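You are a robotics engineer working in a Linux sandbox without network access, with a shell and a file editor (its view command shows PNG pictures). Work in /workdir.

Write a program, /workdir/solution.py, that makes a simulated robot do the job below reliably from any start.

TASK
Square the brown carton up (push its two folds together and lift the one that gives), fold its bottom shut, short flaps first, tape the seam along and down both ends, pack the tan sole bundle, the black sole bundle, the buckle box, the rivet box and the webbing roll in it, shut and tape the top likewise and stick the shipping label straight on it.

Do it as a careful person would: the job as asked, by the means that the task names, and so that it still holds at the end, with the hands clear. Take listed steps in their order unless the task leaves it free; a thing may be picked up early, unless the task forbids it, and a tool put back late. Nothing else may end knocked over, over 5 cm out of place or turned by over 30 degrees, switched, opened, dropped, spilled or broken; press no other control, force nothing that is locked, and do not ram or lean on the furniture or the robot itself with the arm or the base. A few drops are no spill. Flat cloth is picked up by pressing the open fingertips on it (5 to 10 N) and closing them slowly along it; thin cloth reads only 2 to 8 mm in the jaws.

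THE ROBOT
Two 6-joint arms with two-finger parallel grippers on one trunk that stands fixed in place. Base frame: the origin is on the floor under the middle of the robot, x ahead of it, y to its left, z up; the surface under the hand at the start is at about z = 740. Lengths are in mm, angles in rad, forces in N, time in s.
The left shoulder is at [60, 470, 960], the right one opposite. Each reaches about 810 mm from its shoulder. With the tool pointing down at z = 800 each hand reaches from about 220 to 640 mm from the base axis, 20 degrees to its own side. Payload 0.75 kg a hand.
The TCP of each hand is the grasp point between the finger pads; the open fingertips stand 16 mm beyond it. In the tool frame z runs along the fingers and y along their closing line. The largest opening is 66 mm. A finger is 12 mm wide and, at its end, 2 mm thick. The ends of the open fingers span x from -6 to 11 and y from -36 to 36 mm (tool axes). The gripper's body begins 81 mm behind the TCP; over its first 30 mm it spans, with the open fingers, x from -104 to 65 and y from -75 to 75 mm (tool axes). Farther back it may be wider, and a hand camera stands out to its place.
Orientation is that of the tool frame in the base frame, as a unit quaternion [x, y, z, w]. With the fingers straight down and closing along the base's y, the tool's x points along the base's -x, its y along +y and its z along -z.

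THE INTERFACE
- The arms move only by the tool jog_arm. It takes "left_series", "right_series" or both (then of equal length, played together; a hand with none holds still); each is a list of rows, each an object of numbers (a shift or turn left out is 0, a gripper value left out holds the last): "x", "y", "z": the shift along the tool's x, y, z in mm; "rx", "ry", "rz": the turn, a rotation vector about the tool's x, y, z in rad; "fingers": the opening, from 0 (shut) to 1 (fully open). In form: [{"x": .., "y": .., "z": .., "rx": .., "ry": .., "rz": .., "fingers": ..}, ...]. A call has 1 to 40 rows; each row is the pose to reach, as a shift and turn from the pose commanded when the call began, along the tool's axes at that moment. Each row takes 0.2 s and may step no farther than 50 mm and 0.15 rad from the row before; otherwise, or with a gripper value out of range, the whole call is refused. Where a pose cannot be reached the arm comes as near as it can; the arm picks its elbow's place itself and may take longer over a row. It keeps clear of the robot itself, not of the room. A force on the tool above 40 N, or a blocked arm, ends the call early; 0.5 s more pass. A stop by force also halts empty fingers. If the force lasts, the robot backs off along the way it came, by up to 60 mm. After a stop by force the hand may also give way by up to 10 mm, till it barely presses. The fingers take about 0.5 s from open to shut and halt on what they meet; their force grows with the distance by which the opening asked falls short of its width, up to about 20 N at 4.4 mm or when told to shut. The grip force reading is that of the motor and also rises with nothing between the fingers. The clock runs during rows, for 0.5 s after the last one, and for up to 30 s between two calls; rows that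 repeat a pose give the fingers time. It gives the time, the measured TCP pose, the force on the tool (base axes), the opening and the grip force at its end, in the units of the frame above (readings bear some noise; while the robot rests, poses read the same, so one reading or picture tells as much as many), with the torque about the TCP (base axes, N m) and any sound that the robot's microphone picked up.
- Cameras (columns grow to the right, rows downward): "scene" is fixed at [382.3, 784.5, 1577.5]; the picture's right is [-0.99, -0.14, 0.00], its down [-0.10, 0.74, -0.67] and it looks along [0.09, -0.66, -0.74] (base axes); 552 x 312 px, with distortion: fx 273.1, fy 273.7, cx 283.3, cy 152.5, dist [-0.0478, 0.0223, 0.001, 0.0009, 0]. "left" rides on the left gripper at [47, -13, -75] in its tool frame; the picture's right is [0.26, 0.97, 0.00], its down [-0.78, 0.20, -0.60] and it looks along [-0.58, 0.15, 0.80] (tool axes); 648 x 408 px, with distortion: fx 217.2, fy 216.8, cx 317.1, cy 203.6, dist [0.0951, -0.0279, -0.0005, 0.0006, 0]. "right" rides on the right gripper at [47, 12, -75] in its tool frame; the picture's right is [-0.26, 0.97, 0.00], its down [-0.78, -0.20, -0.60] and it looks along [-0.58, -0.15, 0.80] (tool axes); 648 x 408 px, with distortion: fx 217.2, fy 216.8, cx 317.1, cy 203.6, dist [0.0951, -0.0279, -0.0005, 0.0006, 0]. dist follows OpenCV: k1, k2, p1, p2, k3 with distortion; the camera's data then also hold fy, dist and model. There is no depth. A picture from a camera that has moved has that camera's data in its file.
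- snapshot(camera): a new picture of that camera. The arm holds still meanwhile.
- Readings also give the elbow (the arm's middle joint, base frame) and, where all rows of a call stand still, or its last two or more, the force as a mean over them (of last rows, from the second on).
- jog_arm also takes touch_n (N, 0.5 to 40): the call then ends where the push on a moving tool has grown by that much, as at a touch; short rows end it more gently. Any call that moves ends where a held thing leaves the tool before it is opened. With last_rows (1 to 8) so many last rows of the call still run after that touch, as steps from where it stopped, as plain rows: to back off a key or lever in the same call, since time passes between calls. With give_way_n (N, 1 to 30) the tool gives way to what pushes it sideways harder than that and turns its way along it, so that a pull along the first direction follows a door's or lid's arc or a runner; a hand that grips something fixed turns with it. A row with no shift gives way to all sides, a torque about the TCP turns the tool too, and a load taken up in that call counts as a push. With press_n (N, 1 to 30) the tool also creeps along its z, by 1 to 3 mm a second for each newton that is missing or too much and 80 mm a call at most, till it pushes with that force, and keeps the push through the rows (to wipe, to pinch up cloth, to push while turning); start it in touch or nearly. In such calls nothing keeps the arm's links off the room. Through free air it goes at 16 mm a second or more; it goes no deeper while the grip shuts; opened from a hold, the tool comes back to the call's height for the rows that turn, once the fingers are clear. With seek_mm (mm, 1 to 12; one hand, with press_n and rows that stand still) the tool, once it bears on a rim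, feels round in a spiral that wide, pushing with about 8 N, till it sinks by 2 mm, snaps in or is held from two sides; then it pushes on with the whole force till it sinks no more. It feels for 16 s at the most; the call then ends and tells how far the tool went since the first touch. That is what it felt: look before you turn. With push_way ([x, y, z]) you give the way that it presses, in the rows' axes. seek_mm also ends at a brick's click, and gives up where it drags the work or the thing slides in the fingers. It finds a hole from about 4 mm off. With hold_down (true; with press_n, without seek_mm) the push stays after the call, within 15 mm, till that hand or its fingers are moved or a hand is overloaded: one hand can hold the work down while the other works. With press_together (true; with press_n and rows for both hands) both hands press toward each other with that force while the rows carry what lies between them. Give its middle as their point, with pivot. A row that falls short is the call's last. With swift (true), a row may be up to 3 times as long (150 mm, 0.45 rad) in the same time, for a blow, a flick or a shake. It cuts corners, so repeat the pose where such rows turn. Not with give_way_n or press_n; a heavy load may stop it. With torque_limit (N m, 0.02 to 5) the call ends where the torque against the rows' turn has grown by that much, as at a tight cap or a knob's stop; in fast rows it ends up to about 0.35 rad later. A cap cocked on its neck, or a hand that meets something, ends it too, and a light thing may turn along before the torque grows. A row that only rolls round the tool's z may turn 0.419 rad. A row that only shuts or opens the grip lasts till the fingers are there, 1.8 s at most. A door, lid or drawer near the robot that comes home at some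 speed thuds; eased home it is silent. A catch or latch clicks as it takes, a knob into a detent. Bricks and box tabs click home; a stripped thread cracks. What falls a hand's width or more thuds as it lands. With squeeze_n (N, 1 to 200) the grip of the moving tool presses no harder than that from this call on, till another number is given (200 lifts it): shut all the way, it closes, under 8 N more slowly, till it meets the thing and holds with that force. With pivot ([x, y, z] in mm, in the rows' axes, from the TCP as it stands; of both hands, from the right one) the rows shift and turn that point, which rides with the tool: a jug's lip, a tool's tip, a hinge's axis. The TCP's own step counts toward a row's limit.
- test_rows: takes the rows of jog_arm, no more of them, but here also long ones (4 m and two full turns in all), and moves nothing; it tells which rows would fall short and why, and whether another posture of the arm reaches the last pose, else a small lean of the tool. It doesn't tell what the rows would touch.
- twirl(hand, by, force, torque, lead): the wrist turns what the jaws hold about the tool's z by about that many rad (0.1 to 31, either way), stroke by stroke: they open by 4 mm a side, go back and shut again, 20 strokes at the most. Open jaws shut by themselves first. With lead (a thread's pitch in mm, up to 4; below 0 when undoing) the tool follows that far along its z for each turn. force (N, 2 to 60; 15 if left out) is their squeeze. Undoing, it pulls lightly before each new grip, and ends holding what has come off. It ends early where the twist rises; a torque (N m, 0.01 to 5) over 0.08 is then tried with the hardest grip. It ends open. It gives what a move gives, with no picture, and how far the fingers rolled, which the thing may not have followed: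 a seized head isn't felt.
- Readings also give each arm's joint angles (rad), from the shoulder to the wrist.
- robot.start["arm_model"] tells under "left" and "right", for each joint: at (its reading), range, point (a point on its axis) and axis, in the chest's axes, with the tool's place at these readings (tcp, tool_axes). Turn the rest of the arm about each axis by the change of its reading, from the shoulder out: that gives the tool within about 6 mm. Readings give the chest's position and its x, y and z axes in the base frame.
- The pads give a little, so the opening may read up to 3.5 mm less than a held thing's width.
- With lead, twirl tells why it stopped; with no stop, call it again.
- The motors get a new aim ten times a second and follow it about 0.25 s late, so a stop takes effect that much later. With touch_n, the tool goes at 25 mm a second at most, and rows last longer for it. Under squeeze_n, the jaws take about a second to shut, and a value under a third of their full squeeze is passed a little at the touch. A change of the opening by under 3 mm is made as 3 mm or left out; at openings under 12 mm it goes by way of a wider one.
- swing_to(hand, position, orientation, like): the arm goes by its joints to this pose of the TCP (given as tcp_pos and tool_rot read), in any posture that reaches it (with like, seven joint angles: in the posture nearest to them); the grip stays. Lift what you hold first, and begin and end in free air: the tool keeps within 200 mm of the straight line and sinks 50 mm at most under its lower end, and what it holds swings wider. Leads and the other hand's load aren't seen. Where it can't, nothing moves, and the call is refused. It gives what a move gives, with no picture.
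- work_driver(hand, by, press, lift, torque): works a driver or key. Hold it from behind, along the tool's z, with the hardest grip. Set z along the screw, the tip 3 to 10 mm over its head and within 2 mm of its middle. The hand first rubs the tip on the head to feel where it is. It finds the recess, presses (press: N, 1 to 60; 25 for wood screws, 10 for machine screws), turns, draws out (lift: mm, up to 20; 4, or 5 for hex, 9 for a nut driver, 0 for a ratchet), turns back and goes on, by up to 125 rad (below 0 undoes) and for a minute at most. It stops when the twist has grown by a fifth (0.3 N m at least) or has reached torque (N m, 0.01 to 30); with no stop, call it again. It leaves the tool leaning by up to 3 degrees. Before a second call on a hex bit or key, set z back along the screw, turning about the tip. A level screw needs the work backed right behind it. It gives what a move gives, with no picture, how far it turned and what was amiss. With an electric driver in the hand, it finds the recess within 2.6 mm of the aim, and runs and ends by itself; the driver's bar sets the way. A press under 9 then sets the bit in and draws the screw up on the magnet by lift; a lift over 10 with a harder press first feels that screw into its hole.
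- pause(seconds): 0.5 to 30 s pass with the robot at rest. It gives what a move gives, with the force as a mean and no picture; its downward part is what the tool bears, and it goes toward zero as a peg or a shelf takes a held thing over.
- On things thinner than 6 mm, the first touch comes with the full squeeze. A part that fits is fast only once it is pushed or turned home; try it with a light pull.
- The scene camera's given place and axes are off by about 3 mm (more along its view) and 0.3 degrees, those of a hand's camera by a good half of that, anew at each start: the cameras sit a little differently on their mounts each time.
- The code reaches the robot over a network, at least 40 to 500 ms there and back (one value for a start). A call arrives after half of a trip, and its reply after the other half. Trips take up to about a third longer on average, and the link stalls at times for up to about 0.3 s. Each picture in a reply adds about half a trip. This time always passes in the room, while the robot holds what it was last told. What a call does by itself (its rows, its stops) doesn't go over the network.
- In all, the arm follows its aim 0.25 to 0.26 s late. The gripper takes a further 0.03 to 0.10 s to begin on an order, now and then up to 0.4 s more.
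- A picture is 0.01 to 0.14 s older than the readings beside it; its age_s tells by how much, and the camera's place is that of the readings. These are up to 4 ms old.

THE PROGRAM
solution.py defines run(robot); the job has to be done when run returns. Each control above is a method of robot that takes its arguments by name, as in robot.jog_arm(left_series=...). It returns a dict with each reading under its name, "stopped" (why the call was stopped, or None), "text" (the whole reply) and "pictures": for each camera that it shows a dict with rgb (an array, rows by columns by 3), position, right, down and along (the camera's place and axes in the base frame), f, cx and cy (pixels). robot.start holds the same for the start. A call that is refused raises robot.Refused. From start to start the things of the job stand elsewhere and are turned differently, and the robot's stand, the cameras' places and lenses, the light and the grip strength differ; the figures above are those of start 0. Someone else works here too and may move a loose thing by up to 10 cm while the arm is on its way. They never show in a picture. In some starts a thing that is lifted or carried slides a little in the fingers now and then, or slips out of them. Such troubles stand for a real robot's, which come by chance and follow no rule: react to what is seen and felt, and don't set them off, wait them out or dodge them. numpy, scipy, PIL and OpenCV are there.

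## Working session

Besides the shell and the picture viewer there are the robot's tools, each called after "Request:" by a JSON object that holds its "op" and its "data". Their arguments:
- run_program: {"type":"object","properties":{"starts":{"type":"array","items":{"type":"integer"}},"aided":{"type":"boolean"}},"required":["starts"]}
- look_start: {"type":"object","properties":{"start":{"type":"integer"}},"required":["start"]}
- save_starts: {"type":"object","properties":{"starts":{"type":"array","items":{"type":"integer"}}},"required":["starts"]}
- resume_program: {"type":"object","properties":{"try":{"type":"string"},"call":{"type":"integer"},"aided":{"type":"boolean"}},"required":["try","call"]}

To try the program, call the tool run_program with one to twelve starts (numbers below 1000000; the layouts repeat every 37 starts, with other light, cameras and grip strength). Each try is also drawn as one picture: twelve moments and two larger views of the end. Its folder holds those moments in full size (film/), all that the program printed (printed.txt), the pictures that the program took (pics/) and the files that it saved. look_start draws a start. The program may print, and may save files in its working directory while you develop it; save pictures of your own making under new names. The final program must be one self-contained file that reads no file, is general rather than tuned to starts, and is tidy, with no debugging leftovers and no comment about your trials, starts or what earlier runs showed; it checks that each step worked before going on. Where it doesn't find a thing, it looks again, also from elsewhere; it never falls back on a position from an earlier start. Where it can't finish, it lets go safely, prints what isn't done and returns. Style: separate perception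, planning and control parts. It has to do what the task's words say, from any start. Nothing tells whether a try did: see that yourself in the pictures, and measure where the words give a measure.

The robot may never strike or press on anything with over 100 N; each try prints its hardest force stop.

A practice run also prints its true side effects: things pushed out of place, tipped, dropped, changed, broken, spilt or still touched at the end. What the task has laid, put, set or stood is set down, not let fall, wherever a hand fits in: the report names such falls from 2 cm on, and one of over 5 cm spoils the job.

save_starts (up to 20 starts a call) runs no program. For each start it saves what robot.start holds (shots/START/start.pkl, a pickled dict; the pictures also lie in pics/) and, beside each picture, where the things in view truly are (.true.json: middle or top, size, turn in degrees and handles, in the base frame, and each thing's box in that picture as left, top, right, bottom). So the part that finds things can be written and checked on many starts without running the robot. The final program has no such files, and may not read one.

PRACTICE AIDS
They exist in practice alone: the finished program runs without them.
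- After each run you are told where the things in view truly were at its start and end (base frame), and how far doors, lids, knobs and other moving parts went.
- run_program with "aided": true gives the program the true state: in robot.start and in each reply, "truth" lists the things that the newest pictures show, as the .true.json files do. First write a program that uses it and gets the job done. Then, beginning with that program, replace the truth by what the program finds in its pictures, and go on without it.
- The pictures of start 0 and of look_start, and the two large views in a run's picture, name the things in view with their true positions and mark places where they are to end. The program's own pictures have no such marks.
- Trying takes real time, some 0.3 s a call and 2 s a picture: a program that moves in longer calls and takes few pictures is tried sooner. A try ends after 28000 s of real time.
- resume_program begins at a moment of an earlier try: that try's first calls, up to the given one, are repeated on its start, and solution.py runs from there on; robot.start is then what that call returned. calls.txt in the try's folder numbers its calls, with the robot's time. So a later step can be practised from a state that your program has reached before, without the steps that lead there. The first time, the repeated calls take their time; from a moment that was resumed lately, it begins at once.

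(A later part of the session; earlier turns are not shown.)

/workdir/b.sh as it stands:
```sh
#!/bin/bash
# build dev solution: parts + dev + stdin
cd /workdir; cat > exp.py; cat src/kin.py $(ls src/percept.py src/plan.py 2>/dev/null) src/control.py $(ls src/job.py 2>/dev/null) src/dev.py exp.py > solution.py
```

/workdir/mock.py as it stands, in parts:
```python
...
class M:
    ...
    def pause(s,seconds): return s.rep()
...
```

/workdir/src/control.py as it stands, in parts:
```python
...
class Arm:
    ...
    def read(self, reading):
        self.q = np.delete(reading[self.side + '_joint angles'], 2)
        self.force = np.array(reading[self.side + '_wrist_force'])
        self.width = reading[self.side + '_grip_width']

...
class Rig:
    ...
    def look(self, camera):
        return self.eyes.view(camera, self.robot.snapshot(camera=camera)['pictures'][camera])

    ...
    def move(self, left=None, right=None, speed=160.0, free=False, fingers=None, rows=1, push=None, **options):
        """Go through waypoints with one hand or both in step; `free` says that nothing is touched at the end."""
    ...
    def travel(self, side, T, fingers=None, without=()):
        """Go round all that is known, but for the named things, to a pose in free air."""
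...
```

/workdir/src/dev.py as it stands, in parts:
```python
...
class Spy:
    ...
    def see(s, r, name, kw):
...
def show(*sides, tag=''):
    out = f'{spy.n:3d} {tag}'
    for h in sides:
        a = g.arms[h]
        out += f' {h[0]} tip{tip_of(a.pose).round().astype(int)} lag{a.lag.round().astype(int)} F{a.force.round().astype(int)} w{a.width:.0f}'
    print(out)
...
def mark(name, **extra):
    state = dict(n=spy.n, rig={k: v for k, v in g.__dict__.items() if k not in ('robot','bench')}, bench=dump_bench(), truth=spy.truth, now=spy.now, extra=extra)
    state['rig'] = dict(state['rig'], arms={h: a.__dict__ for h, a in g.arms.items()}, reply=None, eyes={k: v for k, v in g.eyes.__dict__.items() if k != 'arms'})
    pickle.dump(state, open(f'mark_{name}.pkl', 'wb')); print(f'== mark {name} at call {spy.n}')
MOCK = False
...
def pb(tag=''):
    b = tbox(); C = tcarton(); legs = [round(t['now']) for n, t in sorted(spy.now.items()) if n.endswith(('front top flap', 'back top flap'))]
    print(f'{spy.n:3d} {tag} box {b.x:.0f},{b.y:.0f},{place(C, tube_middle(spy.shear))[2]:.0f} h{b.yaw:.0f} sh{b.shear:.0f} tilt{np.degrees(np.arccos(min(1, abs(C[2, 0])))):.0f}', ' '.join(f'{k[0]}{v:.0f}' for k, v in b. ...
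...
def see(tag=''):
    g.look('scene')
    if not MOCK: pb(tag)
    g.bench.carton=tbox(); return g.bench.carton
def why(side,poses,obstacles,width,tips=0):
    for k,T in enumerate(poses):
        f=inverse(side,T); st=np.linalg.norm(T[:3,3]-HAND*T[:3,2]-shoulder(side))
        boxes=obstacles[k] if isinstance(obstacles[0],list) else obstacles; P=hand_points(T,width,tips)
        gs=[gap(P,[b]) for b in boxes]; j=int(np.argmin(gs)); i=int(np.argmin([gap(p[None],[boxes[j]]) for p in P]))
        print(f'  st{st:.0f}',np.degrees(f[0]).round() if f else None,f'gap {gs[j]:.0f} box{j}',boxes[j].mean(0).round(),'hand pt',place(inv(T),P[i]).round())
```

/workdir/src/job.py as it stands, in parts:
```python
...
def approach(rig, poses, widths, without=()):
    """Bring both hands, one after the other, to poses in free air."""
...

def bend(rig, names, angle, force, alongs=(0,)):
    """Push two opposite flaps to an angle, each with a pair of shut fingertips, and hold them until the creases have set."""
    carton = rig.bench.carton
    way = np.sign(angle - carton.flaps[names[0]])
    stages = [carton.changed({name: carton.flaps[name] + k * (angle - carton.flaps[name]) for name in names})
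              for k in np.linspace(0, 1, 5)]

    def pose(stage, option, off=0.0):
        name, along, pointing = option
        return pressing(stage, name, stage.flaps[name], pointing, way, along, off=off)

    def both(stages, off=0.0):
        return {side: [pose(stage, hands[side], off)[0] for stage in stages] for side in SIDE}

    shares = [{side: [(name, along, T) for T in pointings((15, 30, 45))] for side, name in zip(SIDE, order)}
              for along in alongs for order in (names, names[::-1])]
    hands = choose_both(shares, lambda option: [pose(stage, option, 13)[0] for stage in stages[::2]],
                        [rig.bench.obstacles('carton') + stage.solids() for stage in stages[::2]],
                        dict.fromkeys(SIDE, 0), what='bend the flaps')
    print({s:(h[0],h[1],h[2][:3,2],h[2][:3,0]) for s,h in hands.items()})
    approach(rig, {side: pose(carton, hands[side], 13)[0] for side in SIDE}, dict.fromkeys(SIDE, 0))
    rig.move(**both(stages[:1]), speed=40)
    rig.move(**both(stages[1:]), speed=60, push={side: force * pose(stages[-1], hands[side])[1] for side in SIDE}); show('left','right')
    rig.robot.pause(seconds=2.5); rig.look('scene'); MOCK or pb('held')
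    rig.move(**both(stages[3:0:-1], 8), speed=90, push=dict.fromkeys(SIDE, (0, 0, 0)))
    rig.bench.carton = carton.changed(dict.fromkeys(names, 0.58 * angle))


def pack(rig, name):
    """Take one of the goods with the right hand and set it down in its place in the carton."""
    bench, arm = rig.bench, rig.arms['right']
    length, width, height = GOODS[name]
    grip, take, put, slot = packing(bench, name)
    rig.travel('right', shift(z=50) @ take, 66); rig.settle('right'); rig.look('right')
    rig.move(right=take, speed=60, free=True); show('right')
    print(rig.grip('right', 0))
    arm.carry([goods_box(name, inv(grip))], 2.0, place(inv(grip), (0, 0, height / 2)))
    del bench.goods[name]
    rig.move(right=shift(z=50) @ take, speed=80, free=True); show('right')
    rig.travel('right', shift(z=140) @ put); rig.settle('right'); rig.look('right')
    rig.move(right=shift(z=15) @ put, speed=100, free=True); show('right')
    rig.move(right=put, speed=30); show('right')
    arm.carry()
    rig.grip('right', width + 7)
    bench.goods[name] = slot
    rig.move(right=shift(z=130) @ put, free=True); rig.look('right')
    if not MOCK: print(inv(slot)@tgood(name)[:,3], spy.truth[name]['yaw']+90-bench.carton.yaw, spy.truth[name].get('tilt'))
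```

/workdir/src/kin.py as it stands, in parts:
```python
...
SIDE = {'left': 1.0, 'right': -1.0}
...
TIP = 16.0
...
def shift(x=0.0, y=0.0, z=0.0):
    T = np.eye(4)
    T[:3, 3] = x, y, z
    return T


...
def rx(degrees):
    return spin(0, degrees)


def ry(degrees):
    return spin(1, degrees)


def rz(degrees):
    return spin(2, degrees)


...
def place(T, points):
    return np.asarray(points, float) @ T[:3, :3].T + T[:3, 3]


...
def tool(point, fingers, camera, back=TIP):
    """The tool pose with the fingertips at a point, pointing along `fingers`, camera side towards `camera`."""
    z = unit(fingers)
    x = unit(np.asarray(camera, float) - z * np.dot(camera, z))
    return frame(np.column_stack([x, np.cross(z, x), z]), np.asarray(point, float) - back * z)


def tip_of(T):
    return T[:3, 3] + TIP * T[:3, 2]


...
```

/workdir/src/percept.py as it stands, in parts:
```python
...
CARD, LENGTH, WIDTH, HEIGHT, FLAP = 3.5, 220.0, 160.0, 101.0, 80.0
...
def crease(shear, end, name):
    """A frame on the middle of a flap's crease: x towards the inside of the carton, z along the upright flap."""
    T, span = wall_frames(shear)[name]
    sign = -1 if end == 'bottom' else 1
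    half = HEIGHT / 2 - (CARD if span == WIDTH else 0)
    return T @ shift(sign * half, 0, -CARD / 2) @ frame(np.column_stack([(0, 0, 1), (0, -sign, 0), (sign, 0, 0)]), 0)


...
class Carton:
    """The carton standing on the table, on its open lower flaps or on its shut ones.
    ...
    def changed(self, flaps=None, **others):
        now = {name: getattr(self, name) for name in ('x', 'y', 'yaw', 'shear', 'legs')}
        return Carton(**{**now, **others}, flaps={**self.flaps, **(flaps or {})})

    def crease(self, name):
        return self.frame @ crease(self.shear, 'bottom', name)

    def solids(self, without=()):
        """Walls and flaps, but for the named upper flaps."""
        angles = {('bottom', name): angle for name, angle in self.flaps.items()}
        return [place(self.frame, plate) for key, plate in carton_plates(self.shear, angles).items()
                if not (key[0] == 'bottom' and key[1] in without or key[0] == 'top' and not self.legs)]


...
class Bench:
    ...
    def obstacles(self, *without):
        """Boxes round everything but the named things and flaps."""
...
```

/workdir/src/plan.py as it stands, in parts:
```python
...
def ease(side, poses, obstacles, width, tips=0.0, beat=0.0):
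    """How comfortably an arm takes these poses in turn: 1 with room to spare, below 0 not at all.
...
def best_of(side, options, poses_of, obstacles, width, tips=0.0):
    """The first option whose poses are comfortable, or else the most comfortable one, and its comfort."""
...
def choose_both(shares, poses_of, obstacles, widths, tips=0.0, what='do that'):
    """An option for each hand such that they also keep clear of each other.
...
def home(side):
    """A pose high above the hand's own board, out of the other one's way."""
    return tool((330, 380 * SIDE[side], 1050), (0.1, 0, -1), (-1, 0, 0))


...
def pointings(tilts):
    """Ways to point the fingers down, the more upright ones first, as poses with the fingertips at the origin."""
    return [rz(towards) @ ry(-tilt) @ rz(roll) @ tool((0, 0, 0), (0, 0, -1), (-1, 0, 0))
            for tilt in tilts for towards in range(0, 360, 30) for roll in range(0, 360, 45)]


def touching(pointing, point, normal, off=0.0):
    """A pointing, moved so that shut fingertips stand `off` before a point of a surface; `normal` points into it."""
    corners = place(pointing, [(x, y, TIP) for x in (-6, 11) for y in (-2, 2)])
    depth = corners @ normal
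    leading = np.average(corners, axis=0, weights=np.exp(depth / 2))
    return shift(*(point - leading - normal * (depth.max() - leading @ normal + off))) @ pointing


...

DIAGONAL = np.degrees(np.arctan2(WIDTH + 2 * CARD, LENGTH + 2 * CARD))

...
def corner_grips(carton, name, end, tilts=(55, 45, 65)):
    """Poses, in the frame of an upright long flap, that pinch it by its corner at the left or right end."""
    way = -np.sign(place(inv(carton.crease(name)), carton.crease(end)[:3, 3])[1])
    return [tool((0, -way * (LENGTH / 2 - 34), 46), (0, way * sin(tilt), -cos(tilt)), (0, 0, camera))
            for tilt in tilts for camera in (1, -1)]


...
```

View /workdir/runs/061_start1/film.png

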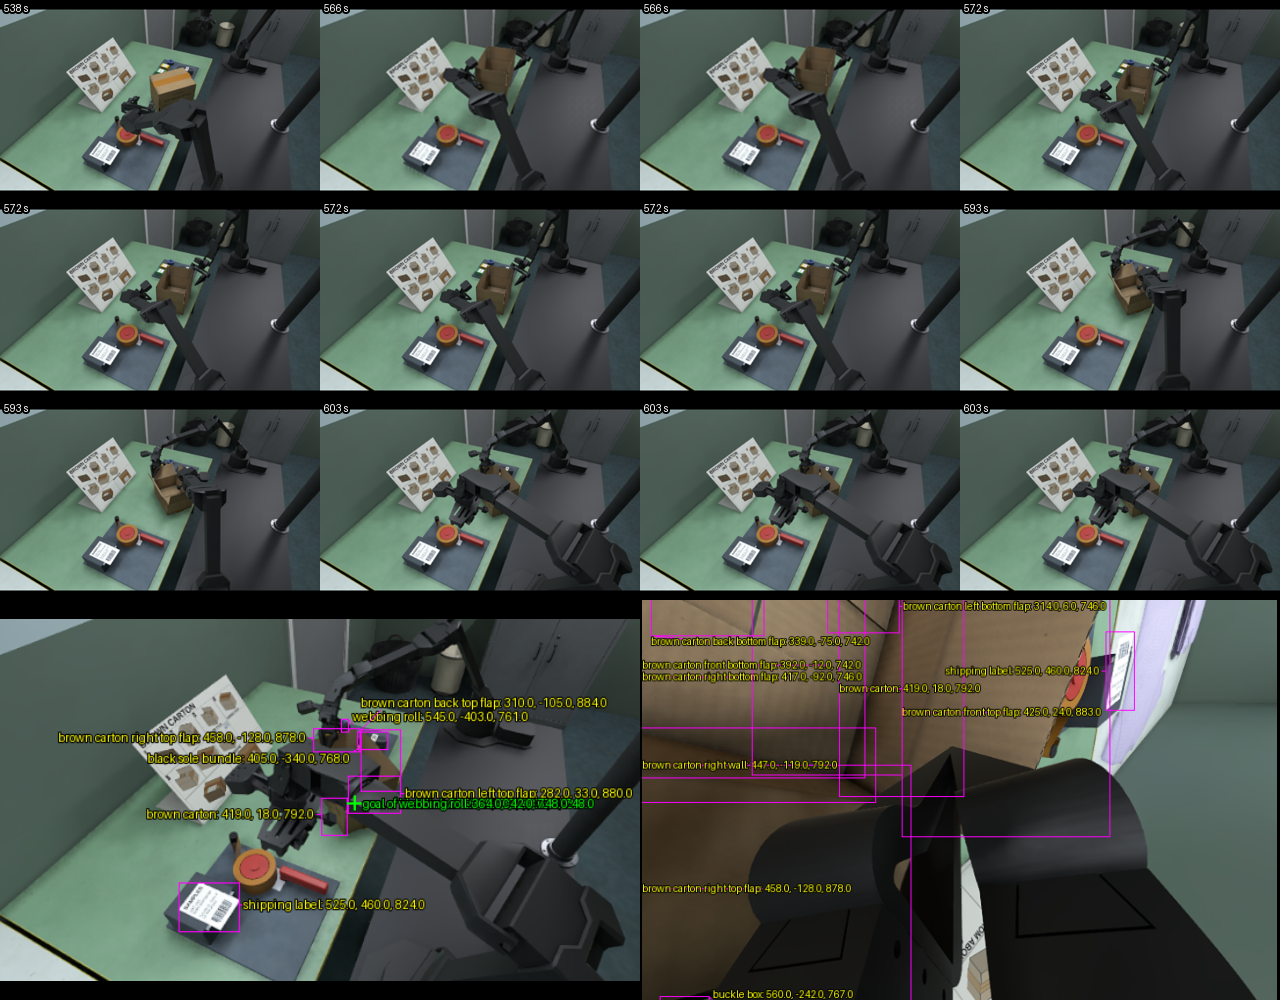

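```bash
cd /workdir
python3 - <<'E'
s=open('src/plan.py').read()
a=s.index("def touching("); b=s.index("DIAGONAL =")
s=s[:a]+'''def touching(pointing, point, normal, off=0.0, finger=0.0):
    """A pointing, moved so that the fingertip at the tool's y = `finger` stands `off` before a point of a surface.

    The normal points into the surface."""
    corners = place(pointing, [(x, finger + y, TIP) for x in (-6, 11) for y in ((0, 2 * np.sign(finger)) if finger else (-2, 2))])
    depth = corners @ normal
    leading = np.average(corners, axis=0, weights=np.exp(depth / 2))
    return shift(*(point - leading - normal * (depth.max() - leading @ normal + off))) @ pointing


def pressing(carton, name, angle, pointing, way=1, along=0.0, radius=60.0, off=0.0, width=0.0):
    """A hand that pushes on a flap's outer face (way 1) or inner face (-1), and the direction of that push.

    A shut hand pushes with its fingertips, an open one straddles the flap and pushes with one pad."""
    F, T = carton.crease(name) @ ry(angle), rz(carton.yaw) @ pointing
    finger = -way * np.sign(T[:3, 1] @ carton.crease(name)[:3, 0]) * width / 2
    normal = way * F[:3, 0]
    return touching(T, place(F, (-way * CARD / 2, along, radius)), normal, off, finger), normal


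def astride(tilts=(30, 45, 15), rolls=(0, 15, -15, 30, -30)):
    """Pointings that close across the seam and lean along it."""
    return [rx(roll) @ ry(way * tilt) @ tool((0, 0, 0), (0, 0, -1), (camera, 0, 0))
            for roll in rolls for tilt in tilts for way in (1, -1) for camera in (1, -1)]


'''+s[b:]
open('src/plan.py','w').write(s)
s=open('src/job.py').read()
a=s.index("def bend("); b=s.index("def pack(")
s=s[:a]+'''def bend(rig, names, angle, force, alongs=(0,), width=0.0):
    """Push two opposite flaps to an angle, one with each hand, and hold them until the creases have set."""
    carton = rig.bench.carton
    way = np.sign(angle - carton.flaps[names[0]])
    stages = [carton.changed({name: carton.flaps[name] + k * (angle - carton.flaps[name]) for name in names})
              for k in np.linspace(0, 1, 5)]

    def pose(stage, option, off=0.0):
        name, along, pointing = option
        return pressing(stage, name, stage.flaps[name], pointing, way, along, off=off, width=width)

    def both(stages, off=0.0):
        return {side: [pose(stage, hands[side], off)[0] for stage in stages] for side in SIDE}

    shares = [{side: [(name, along, T) for T in (astride() if width else pointings((15, 30, 45)))] for side, name in zip(SIDE, order)}
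              for along in alongs for order in (names, names[::-1])]
    hands = choose_both(shares, lambda option: [pose(stage, option, 15)[0] for stage in stages[::2]],
                        [rig.bench.obstacles('carton') + stage.solids() for stage in stages[::2]],
                        dict.fromkeys(SIDE, width), what='bend the flaps')
    print({s:(h[0],h[1],h[2][:3,2],h[2][:3,0]) for s,h in hands.items()})
    approach(rig, {side: pose(carton, hands[side], 15)[0] for side in SIDE}, dict.fromkeys(SIDE, width))
    rig.move(**both(stages[:1]), speed=40)
    rig.move(**both(stages[1:]), speed=60, push={side: force * pose(stages[-1], hands[side])[1] for side in SIDE}); show('left','right')
    rig.robot.pause(seconds=2.5); rig.look('scene'); MOCK or pb('held')
    rig.move(**both(stages[3:0:-1], 8), speed=90, push=dict.fromkeys(SIDE, (0, 0, 0)))
    rig.bench.carton = carton.changed(dict.fromkeys(names, 0.58 * angle))


'''+s[b:]
open('src/job.py','w').write(s)
E
./b.sh <<'E'
RESUME=('060_start1','flipped')
def main():
    see(); bend(g,('front','back'),-80,6,width=36); g.travel('left',home('left')); see('splayed'); mark('splayed')
    bend(g,('front','back'),30,6); g.travel('left',home('left')); see('unsplayed')
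    bend(g,('front','back'),70,6,(35,-35)); g.travel('left',home('left')); see('folded')
E
time python3 mock.py 1 2>&1 | cut -c1-170
```

```text
bend the flaps comfort 1.0
{'left': ('front', 0, array([-0.7,  0.2, -0.7]), array([-0.7, -0.2,  0.7])), 'right': ('back', 0, array([ 0.7, -0.2, -0.7]), array([0.7, 0.2, 0.7]))}
315  l tip[219 -68 864] lag[0 0 0] F[0 0 0] w36 r tip[533 -30 864] lag[0 0 0] F[0 0 0] w36
== mark splayed at call 320
TROUBLE the hands have no room to bend the flaps [1483] bend(g,('front','back'),30,6); g.travel('left',home('left')); see('unsplayed')
real	0m3.419s
user	0m3.427s
sys	0m0.048s
```

```bash
cd /workdir && for r in 033 034 037 038 041 042 045 046; do echo "## $r"; awk '/^RESUME=/{f=1} f' runs/${r}_start1/solution.py | cut -c1-260; done
```

```text
## 033
RESUME=('032_start1','held')
def main():
    C=S['C']@shift(y=-0.95*160*(1-cos(82))+9)
    def notch(a,dz=0,dy=0): return C@hook('right',(-10,-110-160*cos(a)+dy,3.5+160*sin(a)+dz),20)
    def at(a,v,h,left=None,**k):
        g.move(left=left,right=notch(a),speed=50,rows=3,push={'right':(0,h,-v),'left':(0,0,0)},**k); show('right',tag=f'{a} ang {ang()} C {tcarton()[:3,3].round()}')
    L0=L.goal
    g.move(right=notch(88),rows=3,push={'right':(0,7,-20)}); show('left','right',tag=f'{ang()}')
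    at(96,20,6,shift(y=30,z=5)@L0); at(106,16,4,shift(y=80,z=30)@L0); at(118,12,3,shift(y=130,z=90)@L0); at(134,11,2); spy.pause(seconds=5); print(ang())
    at(115,8,1); at(95,6,1); at(75,4,1); at(60,2,0); at(48,0,0)
    g.move(right=[notch(48,15,-10),notch(48,90,-10)],free=True); g.look('scene'); box(); mark('open')
## 034
RESUME=('033_start1','open')
def main():
    C=tcarton(); C=level(*C[:2,3],heading(C)); a=ang(); mid=tube_middle(a)
    u=vec(cos(25),sin(25),0)
    G=tool((-130.5+42,mid[1],5.25+160*sin(a)),u,(sin(25),-cos(25),0))
    g.move(leaning('left',350,300,1000),shift(z=60)@R.goal,free=True)
    pre=C@G@shift(z=-60)
    g.move(right=[shift(z=130)@pre,pre],fingers=40,free=True); g.settle('right'); show('right'); g.look('right')
    g.move(right=C@G,speed=60,free=True); g.settle('right'); print(g.grip('right',0,rows=5)); show('right'); box()
    M=shift(*mid); A=C@M; B=standing(430,10,40,a)@M; H=inv(M)@G
    up=shift(z=190+740-A[2,3])@A
    way=[up@H]+[frame((rz(-50*k)@A@ry(97*k))[:3,:3],up[:3,3]*(1-k)+k*(B[:3,3]+(0,0,45)))@H for k in (.25,.5,.75,1)]
    for T in way:
        g.move(right=T,speed=120,free=True); T=tcarton(); print(spy.n,'axis',T[:3,0].round(2),place(T,mid).round(),ang(),R.width)
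    box(); g.look('scene')
    g.move(right=shift(z=-40)@R.goal,speed=50); T=tcarton(); print('axis',T[:3,0].round(2),place(T,mid).round()); box()
    g.move(right=B@H,speed=30); T=tcarton(); print('axis',T[:3,0].round(2),place(T,mid).round()); box(); show('right')
    g.grip('right',30); g.move(right=R.goal@shift(z=-70),free=True); g.look('scene'); T=tcarton(); print('axis',T[:3,0].round(2),place(T,mid).round(),T[:3,1]); box(); mark('stood')
## 037
RESUME=('034_start1','stood')
def main():
    C=tcarton() if not MOCK else standing(397,-2,40,80.6); a=ang()
    G=crease(a,'bottom','front')@tool((0,0,45),(0,-sin(20),-cos(20)),(0,-1,0))
    print((C@G)[:3,2],(C@G)[:3,0])
    g.move(left=C@G@shift(z=-60),right=leaning('right',330,300,1060),fingers={'left':40,'right':66},free=True); g.settle('left'); show('left')
    g.move(left=C@G,speed=80,free=True); g.settle('left'); print(g.grip('left',0)); show('left')
    B=standing(410,0,90,a); up=shift(z=15)
    g.move(left=[up@C@G,up@B@G],speed=100,free=True); box(); g.move(left=B@G,speed=40); g.grip('left',30)
    g.move(left=[L.goal@shift(z=-55),leaning('left',400,200,1050)],free=True); g.look('scene'); box(); mark('y')
    C=tcarton() if not MOCK else B
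    H={s:C@crease(a,'bottom',s) for s in SIDE}
    def at(x,z,t=10): return {s:H[s]@tool((x,0,z),(sin(t),0,-cos(t)),(-1,0,0)) for s in SIDE}
    def arc(a,r=55): return at(r*sin(a)-10*cos(a),r*cos(a)+3*sin(a))
    g.move(**at(-35,95),fingers=30,free=True); g.move(**at(-35,55),free=True); g.settle('left','right'); g.look('scene'); box()
    for k in (0,20,45,70,90):
        g.move(**arc(k),speed=80); show('left','right'); box()
    g.look('scene')
    g.move(**at(40,95),speed=80); box('rel90')
    spy.pause(seconds=10); box('10s')
    g.look('right'); g.look('scene'); mark('short')
## 038
RESUME=('037_start1','y')
def fold(s,o):
    C=tcarton(); a=ang(); k=SIDE[s]
    F=C@crease(a,'bottom','front'); y=-k*np.sign(F[1,1])
    G=F@tool((0,60*y,50),(0,-y*sin(35),-cos(35)),(0,y,0))
    H=C@crease(a,'bottom',s); H90=C@shift(*(tube_middle(a)-tube_middle(90))*(0,0,0))@crease(90,'bottom',s); n=-np.sign(H[0,1])
    def at(H,x,b,z,t=15): return H@tool((x,n*(80-b),z),(sin(t),0,-cos(t)),(0,-n,0))
    def arc(th,b,r=55): return at(H90,r*sin(th)-4*cos(th),b,r*cos(th)+2*sin(th))
    g.travel(**{o:G@shift(z=-60),s:at(H,-30,22,100)},fingers={o:40,s:0}); g.settle(o,s)
    g.move(**{o:G,s:at(H,-30,22,55)},speed=80,free=True); g.settle(o,s); print(g.grip(o,0)); box(); g.look('scene')
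    for th,b in ((5,22),(15,22),(25,22),(45,28),(70,40),(90,50)):
        g.go(s,arc(th,b),speed=60); show(s,tag=str(th)); box()
    for th in (100,110,120):
        g.go(s,arc(60,50),speed=60); box('rel')
        g.go(s,[arc(85,50),arc(th,55)],speed=60); show(s,tag=str(th)); box()
    g.go(s,arc(60,50),speed=60); box('rel'); spy.pause(seconds=10); box('10s'); g.look('scene')
    g.grip(o,30)
    g.move(**{o:G@shift(z=-60),s:at(H,30,50,110)},free=True); box()
def main():
    fold('right','left'); mark('r')
## 041
RESUME=('039_start1','r2')
def hold(C,a,o):
    F=C@crease(a,'bottom','front'); y=SIDE[o]*np.sign(F[1,1])
    return F,tool((0,60*y,50),(0,-y*sin(35),-cos(35)),(0,y,0))
def main():
    g.grip('left',30); g.move(left=L.goal@shift(z=-60),right=shift(z=60)@R.goal,free=True); g.look('scene')
    s,o='left','right'
    C=tcarton(); a=ang(); F,G=hold(C,a,o)
    H=C@crease(a,'bottom',s); n=-np.sign(H[0,1])
    def at(x,z,b=70,t=15): return H@tool((x,n*(80-b),z),(sin(t),0,-cos(t)),(0,-n,0))
    def arc(th,b,r=55): return at(r*sin(th)-4*cos(th),r*cos(th)+2*sin(th),b)
    g.travel(**{o:F@G@shift(z=-60),s:at(-30,100,22)},fingers={o:40,s:0}); g.settle(o,s)
    g.move(**{o:F@G,s:at(-30,55,22)},speed=80,free=True); g.settle(o,s); print(g.grip(o,0)); g.look('scene'); box()
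    g.go(s,[arc(th,b) for th,b in ((5,22),(15,22),(25,22),(45,28),(70,40),(90,55))]+[at(38,-30)],speed=60); box('in'); spy.pause(seconds=3)
    g.go(s,[arc(90,70),at(40,60),at(0,130)],speed=80); box('rel'); mark('both')
    for th in (10,20,30,40):
        g.go(o,F@ry(th)@G,speed=60,push={o:(0,0,-4)}); show(o,tag=str(th)); box()
    g.look('scene'); g.look('left')
## 042
RESUME=('041_start1','both')
def main():
    g.look('scene'); C=tcarton(); a=ang()
    F=C@crease(a,'bottom','front'); G=inv(F)@R.pose
    B=standing(410,65,90,90)
    g.move(right=[shift(z=8)@R.goal,shift(z=8)@B@inv(C)@R.pose,B@inv(C)@R.pose],speed=80); g.look('scene'); box()
    C=B if MOCK else tcarton(); a=ang(); F=C@crease(a,"bottom","front"); m=place(C,tube_middle(a)); print(m)
    def at(z): return tool((m[0]+10,m[1],918+z),(sin(5),0,-cos(5)),(1,0,0))
    g.travel(left=at(60),fingers=56); g.move(left=at(35),free=True); g.settle('left')
    for z in (15,5,-5,-12,-18):
        g.move(left=at(z),speed=40); show('left',tag=str(z)); box()
    g.look('left')
    for th in (10,25,45):
        g.move(right=F@ry(th)@G,speed=60); show('right',tag=str(th)); box()
    g.look('scene')
    g.move(left=[at(40),shift(y=40)@at(85)],fingers=40,speed=60); box('out')
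    g.move(right=F@ry(60)@G,speed=60); box('60'); g.move(right=F@ry(40)@G,speed=60); g.grip('right',20); box('rel')
    g.move(right=R.goal@shift(z=-50),free=True); g.look('scene'); box(); mark('lock')
## 045
RESUME=('042_start1','lock')
def main():
    g.look('scene'); b=tbox(); pb()
    names={'right':'front','left':'back'}; P={}
    for s,n in names.items():
        F=b.crease(n); a=b.flaps[n]
        P[s]=choose(s,([F@ry(a)@G@shift(z=-60),F@ry(a)@G,F@ry(45)@G,F@ry(75)@G] for G in corner_grips(b,n,s)),b.solids([n,'left','right']),3,30)
        print(s,[np.degrees(posture(s,T)).round() for T in P[s]])
    G={s:inv(b.crease(n)@ry(b.flaps[n]))@P[s][1] for s,n in names.items()}
    g.travel(**{s:shift(z=60)@P[s][0] for s in P},fingers=30); g.move(**{s:P[s][0] for s in P},free=True); g.settle('left','right')
    g.move(**{s:P[s][1] for s in P},speed=80,free=True); g.settle('left','right'); g.look('scene'); pb()
    g.play({s:[P[s][1]]*4 for s in P},0); show('left','right'); pb()
    for f,k in ((45,15),(60,40),(75,60),(82,82)):
        g.move(right=b.crease('front')@ry(f)@G['right'],left=b.crease('back')@ry(k)@G['left'],speed=30); show('left','right'); pb()
    spy.pause(seconds=3); g.look('scene'); pb(); mark('rolled',b=b.__dict__,G=G)
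    g.move(right=b.crease('front')@ry(50)@G['right'],left=b.crease('back')@ry(50)@G['left'],speed=60); pb()
    g.play({s:[g.arms[s].goal]*3 for s in P},16); g.move(**{s:g.arms[s].goal@shift(z=-60) for s in P},free=True); g.look('scene'); pb(); mark('long')
## 046
RESUME=('045_start1','rolled')
def main():
    g.look('scene'); b=tbox(); pb(); G=S['G']; names={'right':'front','left':'back'}
    b=Carton(419,58,100)
    def both(b,a,h=0): return {s:shift(z=h)@b.crease(n)@ry(a)@G[s] for s,n in names.items()}
    g.move(**both(b,62,0),speed=40); g.move(**both(b,62,10),speed=40)
    for k in (.33,.66,1): c=Carton(419-29*k,58-78*k,100-60*k); g.move(**both(c,62,10),speed=100)
    g.move(**both(c,62,0),speed=40); g.move(**both(c,48,0),speed=40); g.look('scene'); pb()
    g.play({s:[g.arms[s].goal]*3 for s in names},16); g.move(**{s:[g.arms[s].goal@shift(z=-50),shift(z=60)@g.arms[s].goal@shift(z=-50)] for s in names},free=True); g.look('scene'); pb()
    b=c.changed(dict(front=39,back=39)) if MOCK else tbox()
    P={}
    for s,n,al in (('left','front',35),('right','back',-35)):
        F=b.crease(n); y=place(inv(F),place(b.rim,(al,0,0)))[1]; a=b.flaps[n]
        pts=[place(F,p) for p in (on_flap(a,55,y)+(0,0,45),on_flap(a,55,y),on_flap(60,55,y),on_flap(76,55,y),on_flap(92,55,y))]
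        other=hand_boxes(P['left'][-1],0) if P else []
        P[s]=choose(s,([shift(*p)@rz(b.yaw)@T for p in pts] for T in pointings((30,45))),b.changed(dict(front=90,back=90,left=90,right=90)).solids()+other,0,30)
        print(s,inv(b.rim)[:3,:3]@P[s][0][:3,2],inv(b.rim)[:3,:3]@P[s][0][:3,0])
    g.travel(**{s:shift(z=40)@P[s][0] for s in P},fingers=0); g.move(**{s:P[s][0] for s in P},free=True)
    g.move(**{s:P[s][1:3] for s in P},speed=50); pb()
    g.move(**{s:P[s][3:] for s in P},speed=50,push={s:(0,0,-7) for s in P}); show('left','right'); pb(); spy.pause(seconds=3); g.look('scene'); pb()
    g.move(**{s:P[s][2::-1] for s in P},speed=80,push={s:(0,0,0) for s in P}); pb()
    U=gun()
    g.travel(left=U@tool((-150,33,130),(0,0,-1),(-1,0,0)),right=leaning('right',330,300,1050),fingers=66); g.look('scene'); pb(); mark('shut'); g.look('left')
    for p,d in (((-170,33,70),(0,0,-1)),((-40,-20,70),(0,.3,-1)),((-30,60,70),(0.3,-.3,-1))):
        g.travel(left=U@tool(p,d,(-1,0,0))); g.look('left')
```

```bash
cd /workdir && ./b.sh <<'E'
RESUME=('060_start1','flipped')
def main():
  for x,y,h in ((376,-49,90),(375,0,90),(412,-22,90),(375,-45,80),(375,-45,100)):
    c=g.bench.carton=Carton(x,y,h,90,False); print(x,y,h)
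    for side in SIDE:
      for name in ('front','back'):
        res=[]
        for lo,hi in ((0,70),(-46,70),(-60,0),(-70,0),(-80,0)):
            A=np.linspace(lo,hi,5)
            opts=corner_grips(c,name,side,(55,45,65,35,75))
            o,k=best_of(side,range(len(opts)),lambda i:[c.crease(name)@ry(a)@opts[i] for a in A],g.bench.obstacles(name,'left','right'),20)
            res.append((o,round(float(k),2)))
        print(' ',side,name,res)
E
python3 mock.py 1
```

```text
376 -49 90
  left front [(None, 0.0), (None, 0.0), (None, 0.0), (None, 0.0), (None, 0.0)]
  left back [(None, 0.0), (None, 0.0), (8, 0.51), (8, 0.26), (8, 0.03)]
  right front [(None, 0.0), (None, 0.0), (None, 0.0), (None, 0.0), (None, 0.0)]
  right back [(None, 0.0), (None, 0.0), (8, 0.93), (4, 0.36), (None, 0.0)]
375 0 90
  left front [(None, 0.0), (None, 0.0), (None, 0.0), (None, 0.0), (None, 0.0)]
  left back [(None, 0.0), (None, 0.0), (9, 0.77), (9, 0.53), (9, 0.31)]
  right front [(None, 0.0), (None, 0.0), (None, 0.0), (None, 0.0), (None, 0.0)]
  right back [(None, 0.0), (None, 0.0), (8, 0.77), (8, 0.53), (8, 0.31)]
412 -22 90
  left front [(None, 0.0), (None, 0.0), (None, 0.0), (8, 0.35), (None, 0.0)]
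  left back [(None, 0.0), (None, 0.0), (8, 0.17), (None, 0.0), (None, 0.0)]
  right front [(None, 0.0), (None, 0.0), (None, 0.0), (8, 0.35), (None, 0.0)]
  right back [(None, 0.0), (None, 0.0), (8, 0.4), (8, 0.14), (None, 0.0)]
375 -45 80
  left front [(None, 0.0), (None, 0.0), (None, 0.0), (8, 0.19), (None, 0.0)]
  left back [(None, 0.0), (None, 0.0), (None, 0.0), (None, 0.0), (None, 0.0)]
  right front [(None, 0.0), (None, 0.0), (None, 0.0), (None, 0.0), (None, 0.0)]
  right back [(None, 0.0), (None, 0.0), (0, 1.0), (4, 1.0), (None, 0.0)]
375 -45 100
  left front [(None, 0.0), (None, 0.0), (None, 0.0), (None, 0.0), (None, 0.0)]
  left back [(None, 0.0), (None, 0.0), (4, 1.0), (8, 0.97), (8, 0.77)]
  right front [(None, 0.0), (None, 0.0), (None, 0.0), (8, 0.19), (None, 0.0)]
  right back [(None, 0.0), (None, 0.0), (8, 0.2), (None, 0.0), (None, 0.0)]
```

```bash
cd /workdir && python3 - <<'E'
s=open('src/plan.py').read()
a=s.index("    finger = -way * np.sign(T[:3, 1]"); b=s.index("def astride(")
s=s[:a]+'''    normal, point = way * F[:3, 0], place(F, (-way * CARD / 2, along, radius))
    if not width:
        return touching(T, point, normal, off), normal
    sign = way * np.sign(T[:3, 1] @ carton.crease(name)[:3, 0])
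    T, facing = touching(T, point, normal, 0, -sign * width / 2), sign * T[:3, 1]
    past_edge = (place(T, (0, -sign * width / 2, TIP)) - point - (FLAP - radius) * F[:3, 2]) @ facing
    return shift(*(-facing * (max(past_edge, 0) + off))) @ T, normal


'''+s[b:]
open('src/plan.py','w').write(s)
E
sed -i 's/pose(stage, option, 15)\[0\] for stage in stages\[::2\]\]/pose(stage, option, 14)[0] for stage in stages[::2]]/; s/pose(carton, hands\[side\], 15)/pose(carton, hands[side], 14)/' src/job.py
./b.sh <<'E'
RESUME=('060_start1','flipped')
def main():
    see(); bend(g,('front','back'),-80,6,width=46); g.travel('left',home('left')); see('splayed'); mark('splayed')
    bend(g,('front','back'),20,6,width=52); g.travel('left',home('left')); see('unsplayed')
    bend(g,('front','back'),50,6,(35,-35),width=46); g.travel('left',home('left')); see('folded')
E
time python3 mock.py 1 2>&1 | cut -c1-170
```

```text
bend the flaps comfort 0.23
{'left': ('front', 0, array([-0.3, -0.2, -0.9]), array([ 1. , -0.1, -0.2])), 'right': ('back', 0, array([ 0.5,  0. , -0.9]), array([0.9, 0. , 0.5]))}
TROUBLE the right arm cannot reach [540. -36. 872.] [1486] see(); bend(g,('front','back'),-80,6,width=46); g.travel('left',home('left')); see('splayed'); mark('splayed')
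real	0m1.910s
user	0m2.056s
sys	0m0.049s
```

```bash
cd /workdir && ./b.sh <<'E'
RESUME=('060_start1','flipped')
def main():
    c=see(); 
    for w in (36,46):
      for side,name in (('left','front'),('right','back')):
        res=[]
        for i,P in enumerate(astride()):
            st=[c.changed({'front':a,'back':a}) for a in (0,-40,-80)]
            for off in (14,0):
                poses=[pressing(s,name,s.flaps[name],P,-1,0,off=off,width=w)[0] for s in st]
                res.append(round(float(ease(side,poses,[g.bench.obstacles('carton')+s.solids([] if off else [name]) for s in st],w,beat=-9)),1))
        print(w,side,list(zip(res[::2],res[1::2])))
    P=astride()[0]; poses=[pressing(s,'back',s.flaps['back'],P,-1,0,off=14,width=46)[0] for s in st]; why('right',poses,[g.bench.obstacles('carton')+s.solids() for s in st],46); print([tip_of(T) for T in poses])
E
time python3 mock.py 1 2>&1 | cut -c1-900
```

```text
36 left [(0.2, 1.0), (0.2, 1.0), (-inf, -inf), (-inf, -inf), (0.0, 0.3), (0.2, 0.6), (-inf, -inf), (-inf, -inf), (0.2, 1.0), (0.2, 0.5), (-inf, -inf), (-inf, -inf), (-0.1, 1.0), (-0.1, 1.0), (-inf, -inf), (-inf, -inf), (-0.1, 0.5), (-0.1, 0.5), (-inf, -inf), (-inf, -inf), (-0.1, 1.0), (-0.1, 1.0), (-inf, -inf), (-inf, -inf), (0.2, 0.6), (-0.5, -0.7), (-inf, -inf), (-inf, -inf), (-0.1, -0.1), (-2.7, -5.0), (-inf, -inf), (-inf, -inf), (0.3, 0.6), (-0.4, -0.5), (-inf, -inf), (-inf, -inf), (-0.1, 0.8), (-0.1, 1.0), (-inf, -inf), (-inf, -inf), (-0.1, 0.2), (-0.1, 0.5), (-inf, -inf), (-inf, -inf), (-0.1, 0.5), (-0.1, 0.7), (-inf, -inf), (-inf, -inf), (0.2, 0.0), (-0.1, -0.0), (-inf, -inf), (-inf, -inf), (0.1, -0.0), (0.2, -0.1), (-inf, -inf), (-inf, -inf), (0.4, 0.0), (-0.5, -0.4), (-inf, -inf), (-inf, -inf)]
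36 right [(-inf, -inf), (-inf, -inf), (0.2, 0.1), (0.2, 0.0), (-inf, -inf), (-inf, -inf), (0.2, 1.0), (0.0, 0.3), (-inf, -inf), (-inf, -inf), (-inf, -inf), (-inf, -inf), (-inf, -inf), (-inf, -inf), (-inf, -inf), (-inf, -inf), (-inf, -inf), (-inf, -inf), (0.2, -inf), (-0.1, -inf), (-inf, -inf), (-inf, -inf), (-inf, -inf), (-inf, -inf), (-inf, -inf), (-inf, -inf), (-0.1, 1.0), (-0.1, 1.0), (-inf, -inf), (-inf, -inf), (-0.1, 0.5), (-0.1, 0.5), (-inf, -inf), (-inf, -inf), (-0.1, 0.9), (-0.1, 0.7), (-inf, -inf), (-inf, -inf), (-inf, -inf), (-inf, -inf), (-inf, -inf), (-inf, -inf), (-inf, -inf), (-inf, -inf), (-inf, -inf), (-inf, -inf), (-inf, -inf), (-inf, -inf), (-inf, -inf), (-inf, -inf), (-0.1, 1.0), (-0.1, 0.8), (-inf, -inf), (-inf, -inf), (-0.1, 0.5), (-0.1, 0.2), (-0.1, -inf), (-inf, -inf), (-0.1, 1.0), (-0.1, 1.0)]
46 left [(0.2, 1.0), (0.2, 1.0), (-inf, -inf), (-inf, -inf), (-0.0, 0.3), (0.2, 0.6), (-inf, -inf), (-inf, -inf), (0.2, 1.0), (0.2, 0.4), (-inf, -inf), (-inf, -inf), (-0.1, 1.0), (-0.1, 1.0), (-inf, -inf), (-inf, -inf), (-0.1, 0.6), (-0.1, 0.5), (-inf, -inf), (-inf, -inf), (-0.1, 1.0), (-0.1, 1.0), (-inf, -inf), (-inf, -inf), (0.5, 0.4), (-0.6, -0.8), (-inf, -inf), (-inf, -inf), (-0.1, -0.1), (-3.7, -5.4), (-inf, -inf), (-inf, -inf), (0.5, 0.4), (-0.4, -0.6), (-inf, -inf), (-inf, -inf), (-0.1, 1.0), (-0.1, 1.0), (-inf, -inf), (-inf, -inf), (-0.1, 0.3), (-0.1, 0.5), (-inf, -inf), (-inf, -inf), (-0.1, 0.6), (-0.1, 0.8), (-inf, -inf), (-inf, -inf), (0.2, -0.5), (0.0, -0.6), (-inf, -inf), (-inf, -inf), (-0.1, -0.5), (0.2, -0.6), (-inf, -inf), (-inf, -inf), (0.2, -0.5), (-0.5, -0.6), (-inf, -inf), (-inf, -inf)]
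46 right [(-inf, -inf), (-inf, -inf), (0.2, -inf), (0.2, -inf), (-inf, -inf), (-inf, -inf), (0.2, 0.9), (-0.0, 0.3), (-inf, -inf), (-inf, -inf), (-inf, -inf), (-inf, -inf), (-inf, -inf), (-inf, -inf), (-inf, -inf), (-inf, -inf), (-inf, -inf), (-inf, -inf), (0.0, -inf), (-inf, -inf), (-inf, -inf), (-inf, -inf), (-inf, -inf), (-inf, -inf), (-inf, -inf), (-inf, -inf), (-0.1, 1.0), (-0.1, 1.0), (-inf, -inf), (-inf, -inf), (-0.1, 0.5), (-0.1, 0.6), (-inf, -inf), (-inf, -inf), (-0.1, 0.7), (-0.1, 0.5), (-inf, -inf), (-inf, -inf), (-inf, -inf), (-inf, -inf), (-inf, -inf), (-inf, -inf), (-inf, -inf), (-inf, -inf), (-inf, -inf), (-inf, -inf), (-inf, -inf), (-inf, -inf), (-inf, -inf), (-inf, -inf), (-0.1, 1.0), (-0.1, 1.0), (-inf, -inf), (-inf, -inf), (-0.1, 0.5), (-0.1, 0.3), (-inf, -inf), (-inf, -inf), (-0.1, 1.0), (-0.1, 1.0)]
  st679 None gap 14 box20 [457. -40. 883.] hand pt [ -7. -23.   5.]
  st699 None gap 11 box20 [483. -38. 873.] hand pt [ 11. -23.  16.]
  st709 None gap 2 box20 [497. -37. 850.] hand pt [ 11. -23.  16.]
[array([464.6, -41.5, 904. ]), array([504. , -44.8, 895.3]), array([526.4, -43.7, 860.5])]
real	0m2.453s
user	0m2.570s
sys	0m0.058s
```

```bash
cd /workdir && python3 - <<'E'
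s=open('src/plan.py').read()
s=s.replace("return shift(*(-facing * (max(past_edge, 0) + off))) @ T, normal","return shift(*(-facing * max(past_edge, 0) - normal * off)) @ T, normal")
open('src/plan.py','w').write(s)
E
./b.sh <<'E'
RESUME=('060_start1','flipped')
def main():
    see(); bend(g,('front','back'),-80,6,width=36); g.travel('left',home('left')); see('splayed'); mark('splayed')
    bend(g,('front','back'),20,6,width=54); g.travel('left',home('left')); see('unsplayed')
    bend(g,('front','back'),50,6,(35,-35),width=40); g.travel('left',home('left')); see('folded')
E
time python3 mock.py 1 2>&1 | cut -c1-170
```

```text
bend the flaps comfort 0.98
{'left': ('front', 0, array([-0.5,  0.2, -0.8]), array([-0.9, -0.1,  0.5])), 'right': ('back', 0, array([ 0.5, -0.2, -0.8]), array([0.9, 0.1, 0.5]))}
315  l tip[219 -68 863] lag[0 0 0] F[0 0 0] w36 r tip[533 -29 863] lag[0 0 0] F[0 0 0] w36
== mark splayed at call 320
bend the flaps comfort 1.0
{'left': ('front', 0, array([-0.5, -0.4, -0.8]), array([ 0.9, -0.2, -0.4])), 'right': ('back', 0, array([ 0.7,  0.2, -0.7]), array([ 0.7, -0.2,  0.7]))}
324  l tip[335 -63 918] lag[0 0 0] F[0 0 0] w54 r tip[413 -40 911] lag[0 0 0] F[0 0 0] w54
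bend the flaps comfort 1.0
{'left': ('front', 35, array([-0.5,  0. , -0.9]), array([ 0.9,  0. , -0.5])), 'right': ('back', 35, array([ 0.5,  0. , -0.9]), array([0.9, 0. , 0.5]))}
333  l tip[357 -26 888] lag[0 0 0] F[0 0 0] w40 r tip[395 -75 886] lag[0 0 0] F[0 0 0] w40
real	0m4.911s
user	0m4.967s
sys	0m0.076s
```

Request:
{"op": "resume_program", "data": {"try": "runs/060_start1", "call": 309, "aided": true}}

```text
start 1: the program ran to its end; ended at 654 s after 35 calls; force stops 0; side effects: none; picture: runs/062_start1/film.png
truly, at the start (base frame, mm): tan sole bundle middle [405.0, -250.0, 768.0], turned -87.0 degrees; brown carton inside top [395.0, 100.0, 823.0], turned -90.0 degrees; black sole bundle middle [405.0, -340.0, 768.0], turned -87.0 degrees; buckle box middle [560.0, -242.0, 767.0], turned -94.0 degrees; rivet box middle [560.0, -320.0, 765.0], turned -94.0 degrees; webbing roll middle [545.0, -403.0, 761.0], turned -90.0 degrees; shipping label middle [525.0, 460.0, 824.0], turned -90.0 degrees; brown carton right bottom flap middle [353.0, -90.0, 745.0], turned to -0.0 degrees (shut 90.0, open 0.0); brown carton back bottom flap middle [349.0, -60.0, 751.0], turned to 0.0 degrees (shut 90.0, open 0.0); brown carton back wall middle [440.0, -60.0, 751.0], turned to 178.0 degrees (shut 90.0, open 0.0); sample board middle [470.0, -325.0, 744.0], turned -90.0 degrees; brown carton left bottom flap middle [353.0, 130.0, 748.0], turned to 0.0 degrees (shut 90.0, open 0.0); brown carton front bottom flap middle [349.0, 100.0, 742.0], turned to 0.0 degrees (shut 90.0, open 0.0); brown carton back top flap middle [531.0, -60.0, 751.0], turned to 0.0 degrees (shut 90.0, open 0.0); brown carton left wall middle [440.0, 130.0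, 748.0], turned to 2.0 degrees (shut 90.0, open 0.0); brown carton left top flap middle [527.0, 130.0, 748.0], turned to 0.0 degrees (shut 90.0, open 0.0)
truly, at the end (base frame, mm): brown carton middle [449.0, -28.0, 792.0], turned -82.0 degrees; tan sole bundle middle [405.0, -250.0, 768.0], turned -87.0 degrees; brown carton inside top [368.0, -39.0, 748.0], turned -82.0 degrees; black sole bundle middle [405.0, -340.0, 768.0], turned -87.0 degrees; buckle box middle [560.0, -242.0, 767.0], turned -94.0 degrees; rivet box middle [560.0, -320.0, 765.0], turned -94.0 degrees; webbing roll middle [545.0, -403.0, 761.0], turned -90.0 degrees; shipping label middle [525.0, 460.0, 824.0], turned -90.0 degrees; brown carton front top flap middle [440.0, -29.0, 883.0], turned to 13.7 degrees (shut 90.0, open 0.0); brown carton right top flap middle [384.0, -152.0, 880.0], turned to 0.0 degrees (shut 90.0, open 0.0); brown carton back top flap middle [299.0, -53.0, 882.0], turned to 16.0 degrees (shut 90.0, open 0.0); brown carton right wall middle [383.0, -152.0, 792.0], turned to 88.4 degrees (shut 90.0, open 0.0); brown carton left top flap middle [353.0, 70.0, 880.0], turned to -0.0 degrees (shut 90.0, open 0.0); brown carton front bottom flap middle [409.0, -34.0, 742.0], turned to 90.2 degrees (shut 90.0, open 0.0); brown carton right bottom flap middle [377.0, -112.0, 746.0], turned to 89.9 degrees (shut 90.0, open 0.0); brown carton back wall middle [288.0, -54.0, 792.0], turned to 91.6 degrees (shut 90.0, open 0.0)
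truly, parts that move: brown carton right bottom flap turns from 90 (shut) to 0 (open) degrees: -0 at the start, -0 to 89.9 on the way, 89.9 at the end; brown carton back bottom flap turns from 90 (shut) to 0 (open) degrees: 0 at the start, 0 to 0 on the way, 0 at the end; brown carton back wall turns from 90 (shut) to 0 (open) degrees: 178 at the start, 91.5 to 178 on the way, 91.6 at the end; brown carton left bottom flap turns from 90 (shut) to 0 (open) degrees: 0 at the start, 0 to 89.9 on the way, 89.9 at the end; brown carton front bottom flap turns from 90 (shut) to 0 (open) degrees: 0 at the start, 0 to 90.2 on the way, 90.2 at the end; brown carton back top flap turns from 90 (shut) to 0 (open) degrees: 0 at the start, -74.5 to 50.2 on the way, 16 at the end; brown carton left wall turns from 90 (shut) to 0 (open) degrees: 2 at the start, 2 to 88.5 on the way, 88.4 at the end; brown carton left top flap turns from 90 (shut) to 0 (open) degrees: 0 at the start, 0 to 0 on the way, -0 at the end
310  box 376,-49,793 h95 sh92 tilt0 f1 l-0 b0 r0 legs [1, 0]
bend the flaps comfort 0.98
{'left': ('front', 0, array([-0.5,  0.2, -0.8]), array([-0.9, -0.1,  0.5])), 'right': ('back', 0, array([ 0.5, -0.2, -0.8]), array([0.9, 0.1, 0.5]))}
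318  l tip[233 -66 864] lag[15  3  1] F[ 5 -1  7] w36 r tip[529 -24 866] lag[-4  5  3] F[-6 -2  5] w36
320 held box 379,-46,793 h96 sh92 tilt0 f-74 l-0 b-73 r0 legs [-74, -73]
323 splayed box 375,-48,793 h95 sh92 tilt0 f-41 l-0 b-40 r0 legs [-41, -40]
== mark splayed at call 323
bend the flaps comfort 1.0
{'left': ('front', 0, array([-0.5, -0.2, -0.8]), array([ 0.9, -0.1, -0.5])), 'right': ('back', 0, array([ 0.7,  0.2, -0.7]), array([ 0.7, -0.2,  0.7]))}
330  l tip[341 -58 907] lag[ 4  4 -5] F[-6  5  0] w54 r tip[410 -41 902] lag[-2 -2 -9] F[10  4 -1] w54
332 held box 370,-47,793 h102 sh92 tilt0 f30 l-0 b23 r0 legs [30, 23]
335 unsplayed box 372,-45,793 h102 sh92 tilt0 f5 l-0 b5 r0 legs [5, 5]
bend the flaps comfort 1.0
{'left': ('front', 35, array([-0.5,  0. , -0.9]), array([ 0.9,  0. , -0.5])), 'right': ('back', 35, array([ 0.5,  0. , -0.9]), array([0.9, 0. , 0.5]))}
339  l tip[348 -24 885] lag[-3  1 -3] F[-7  5  4] w41 r tip[401 -75 882] lag[ 7 -6 -4] F[9 4 2] w41
341 held box 371,-46,793 h101 sh92 tilt0 f50 l-0 b48 r0 legs [50, 48]
344 folded box 368,-41,793 h98 sh92 tilt0 f16 l-0 b14 r0 legs [16, 14]
```

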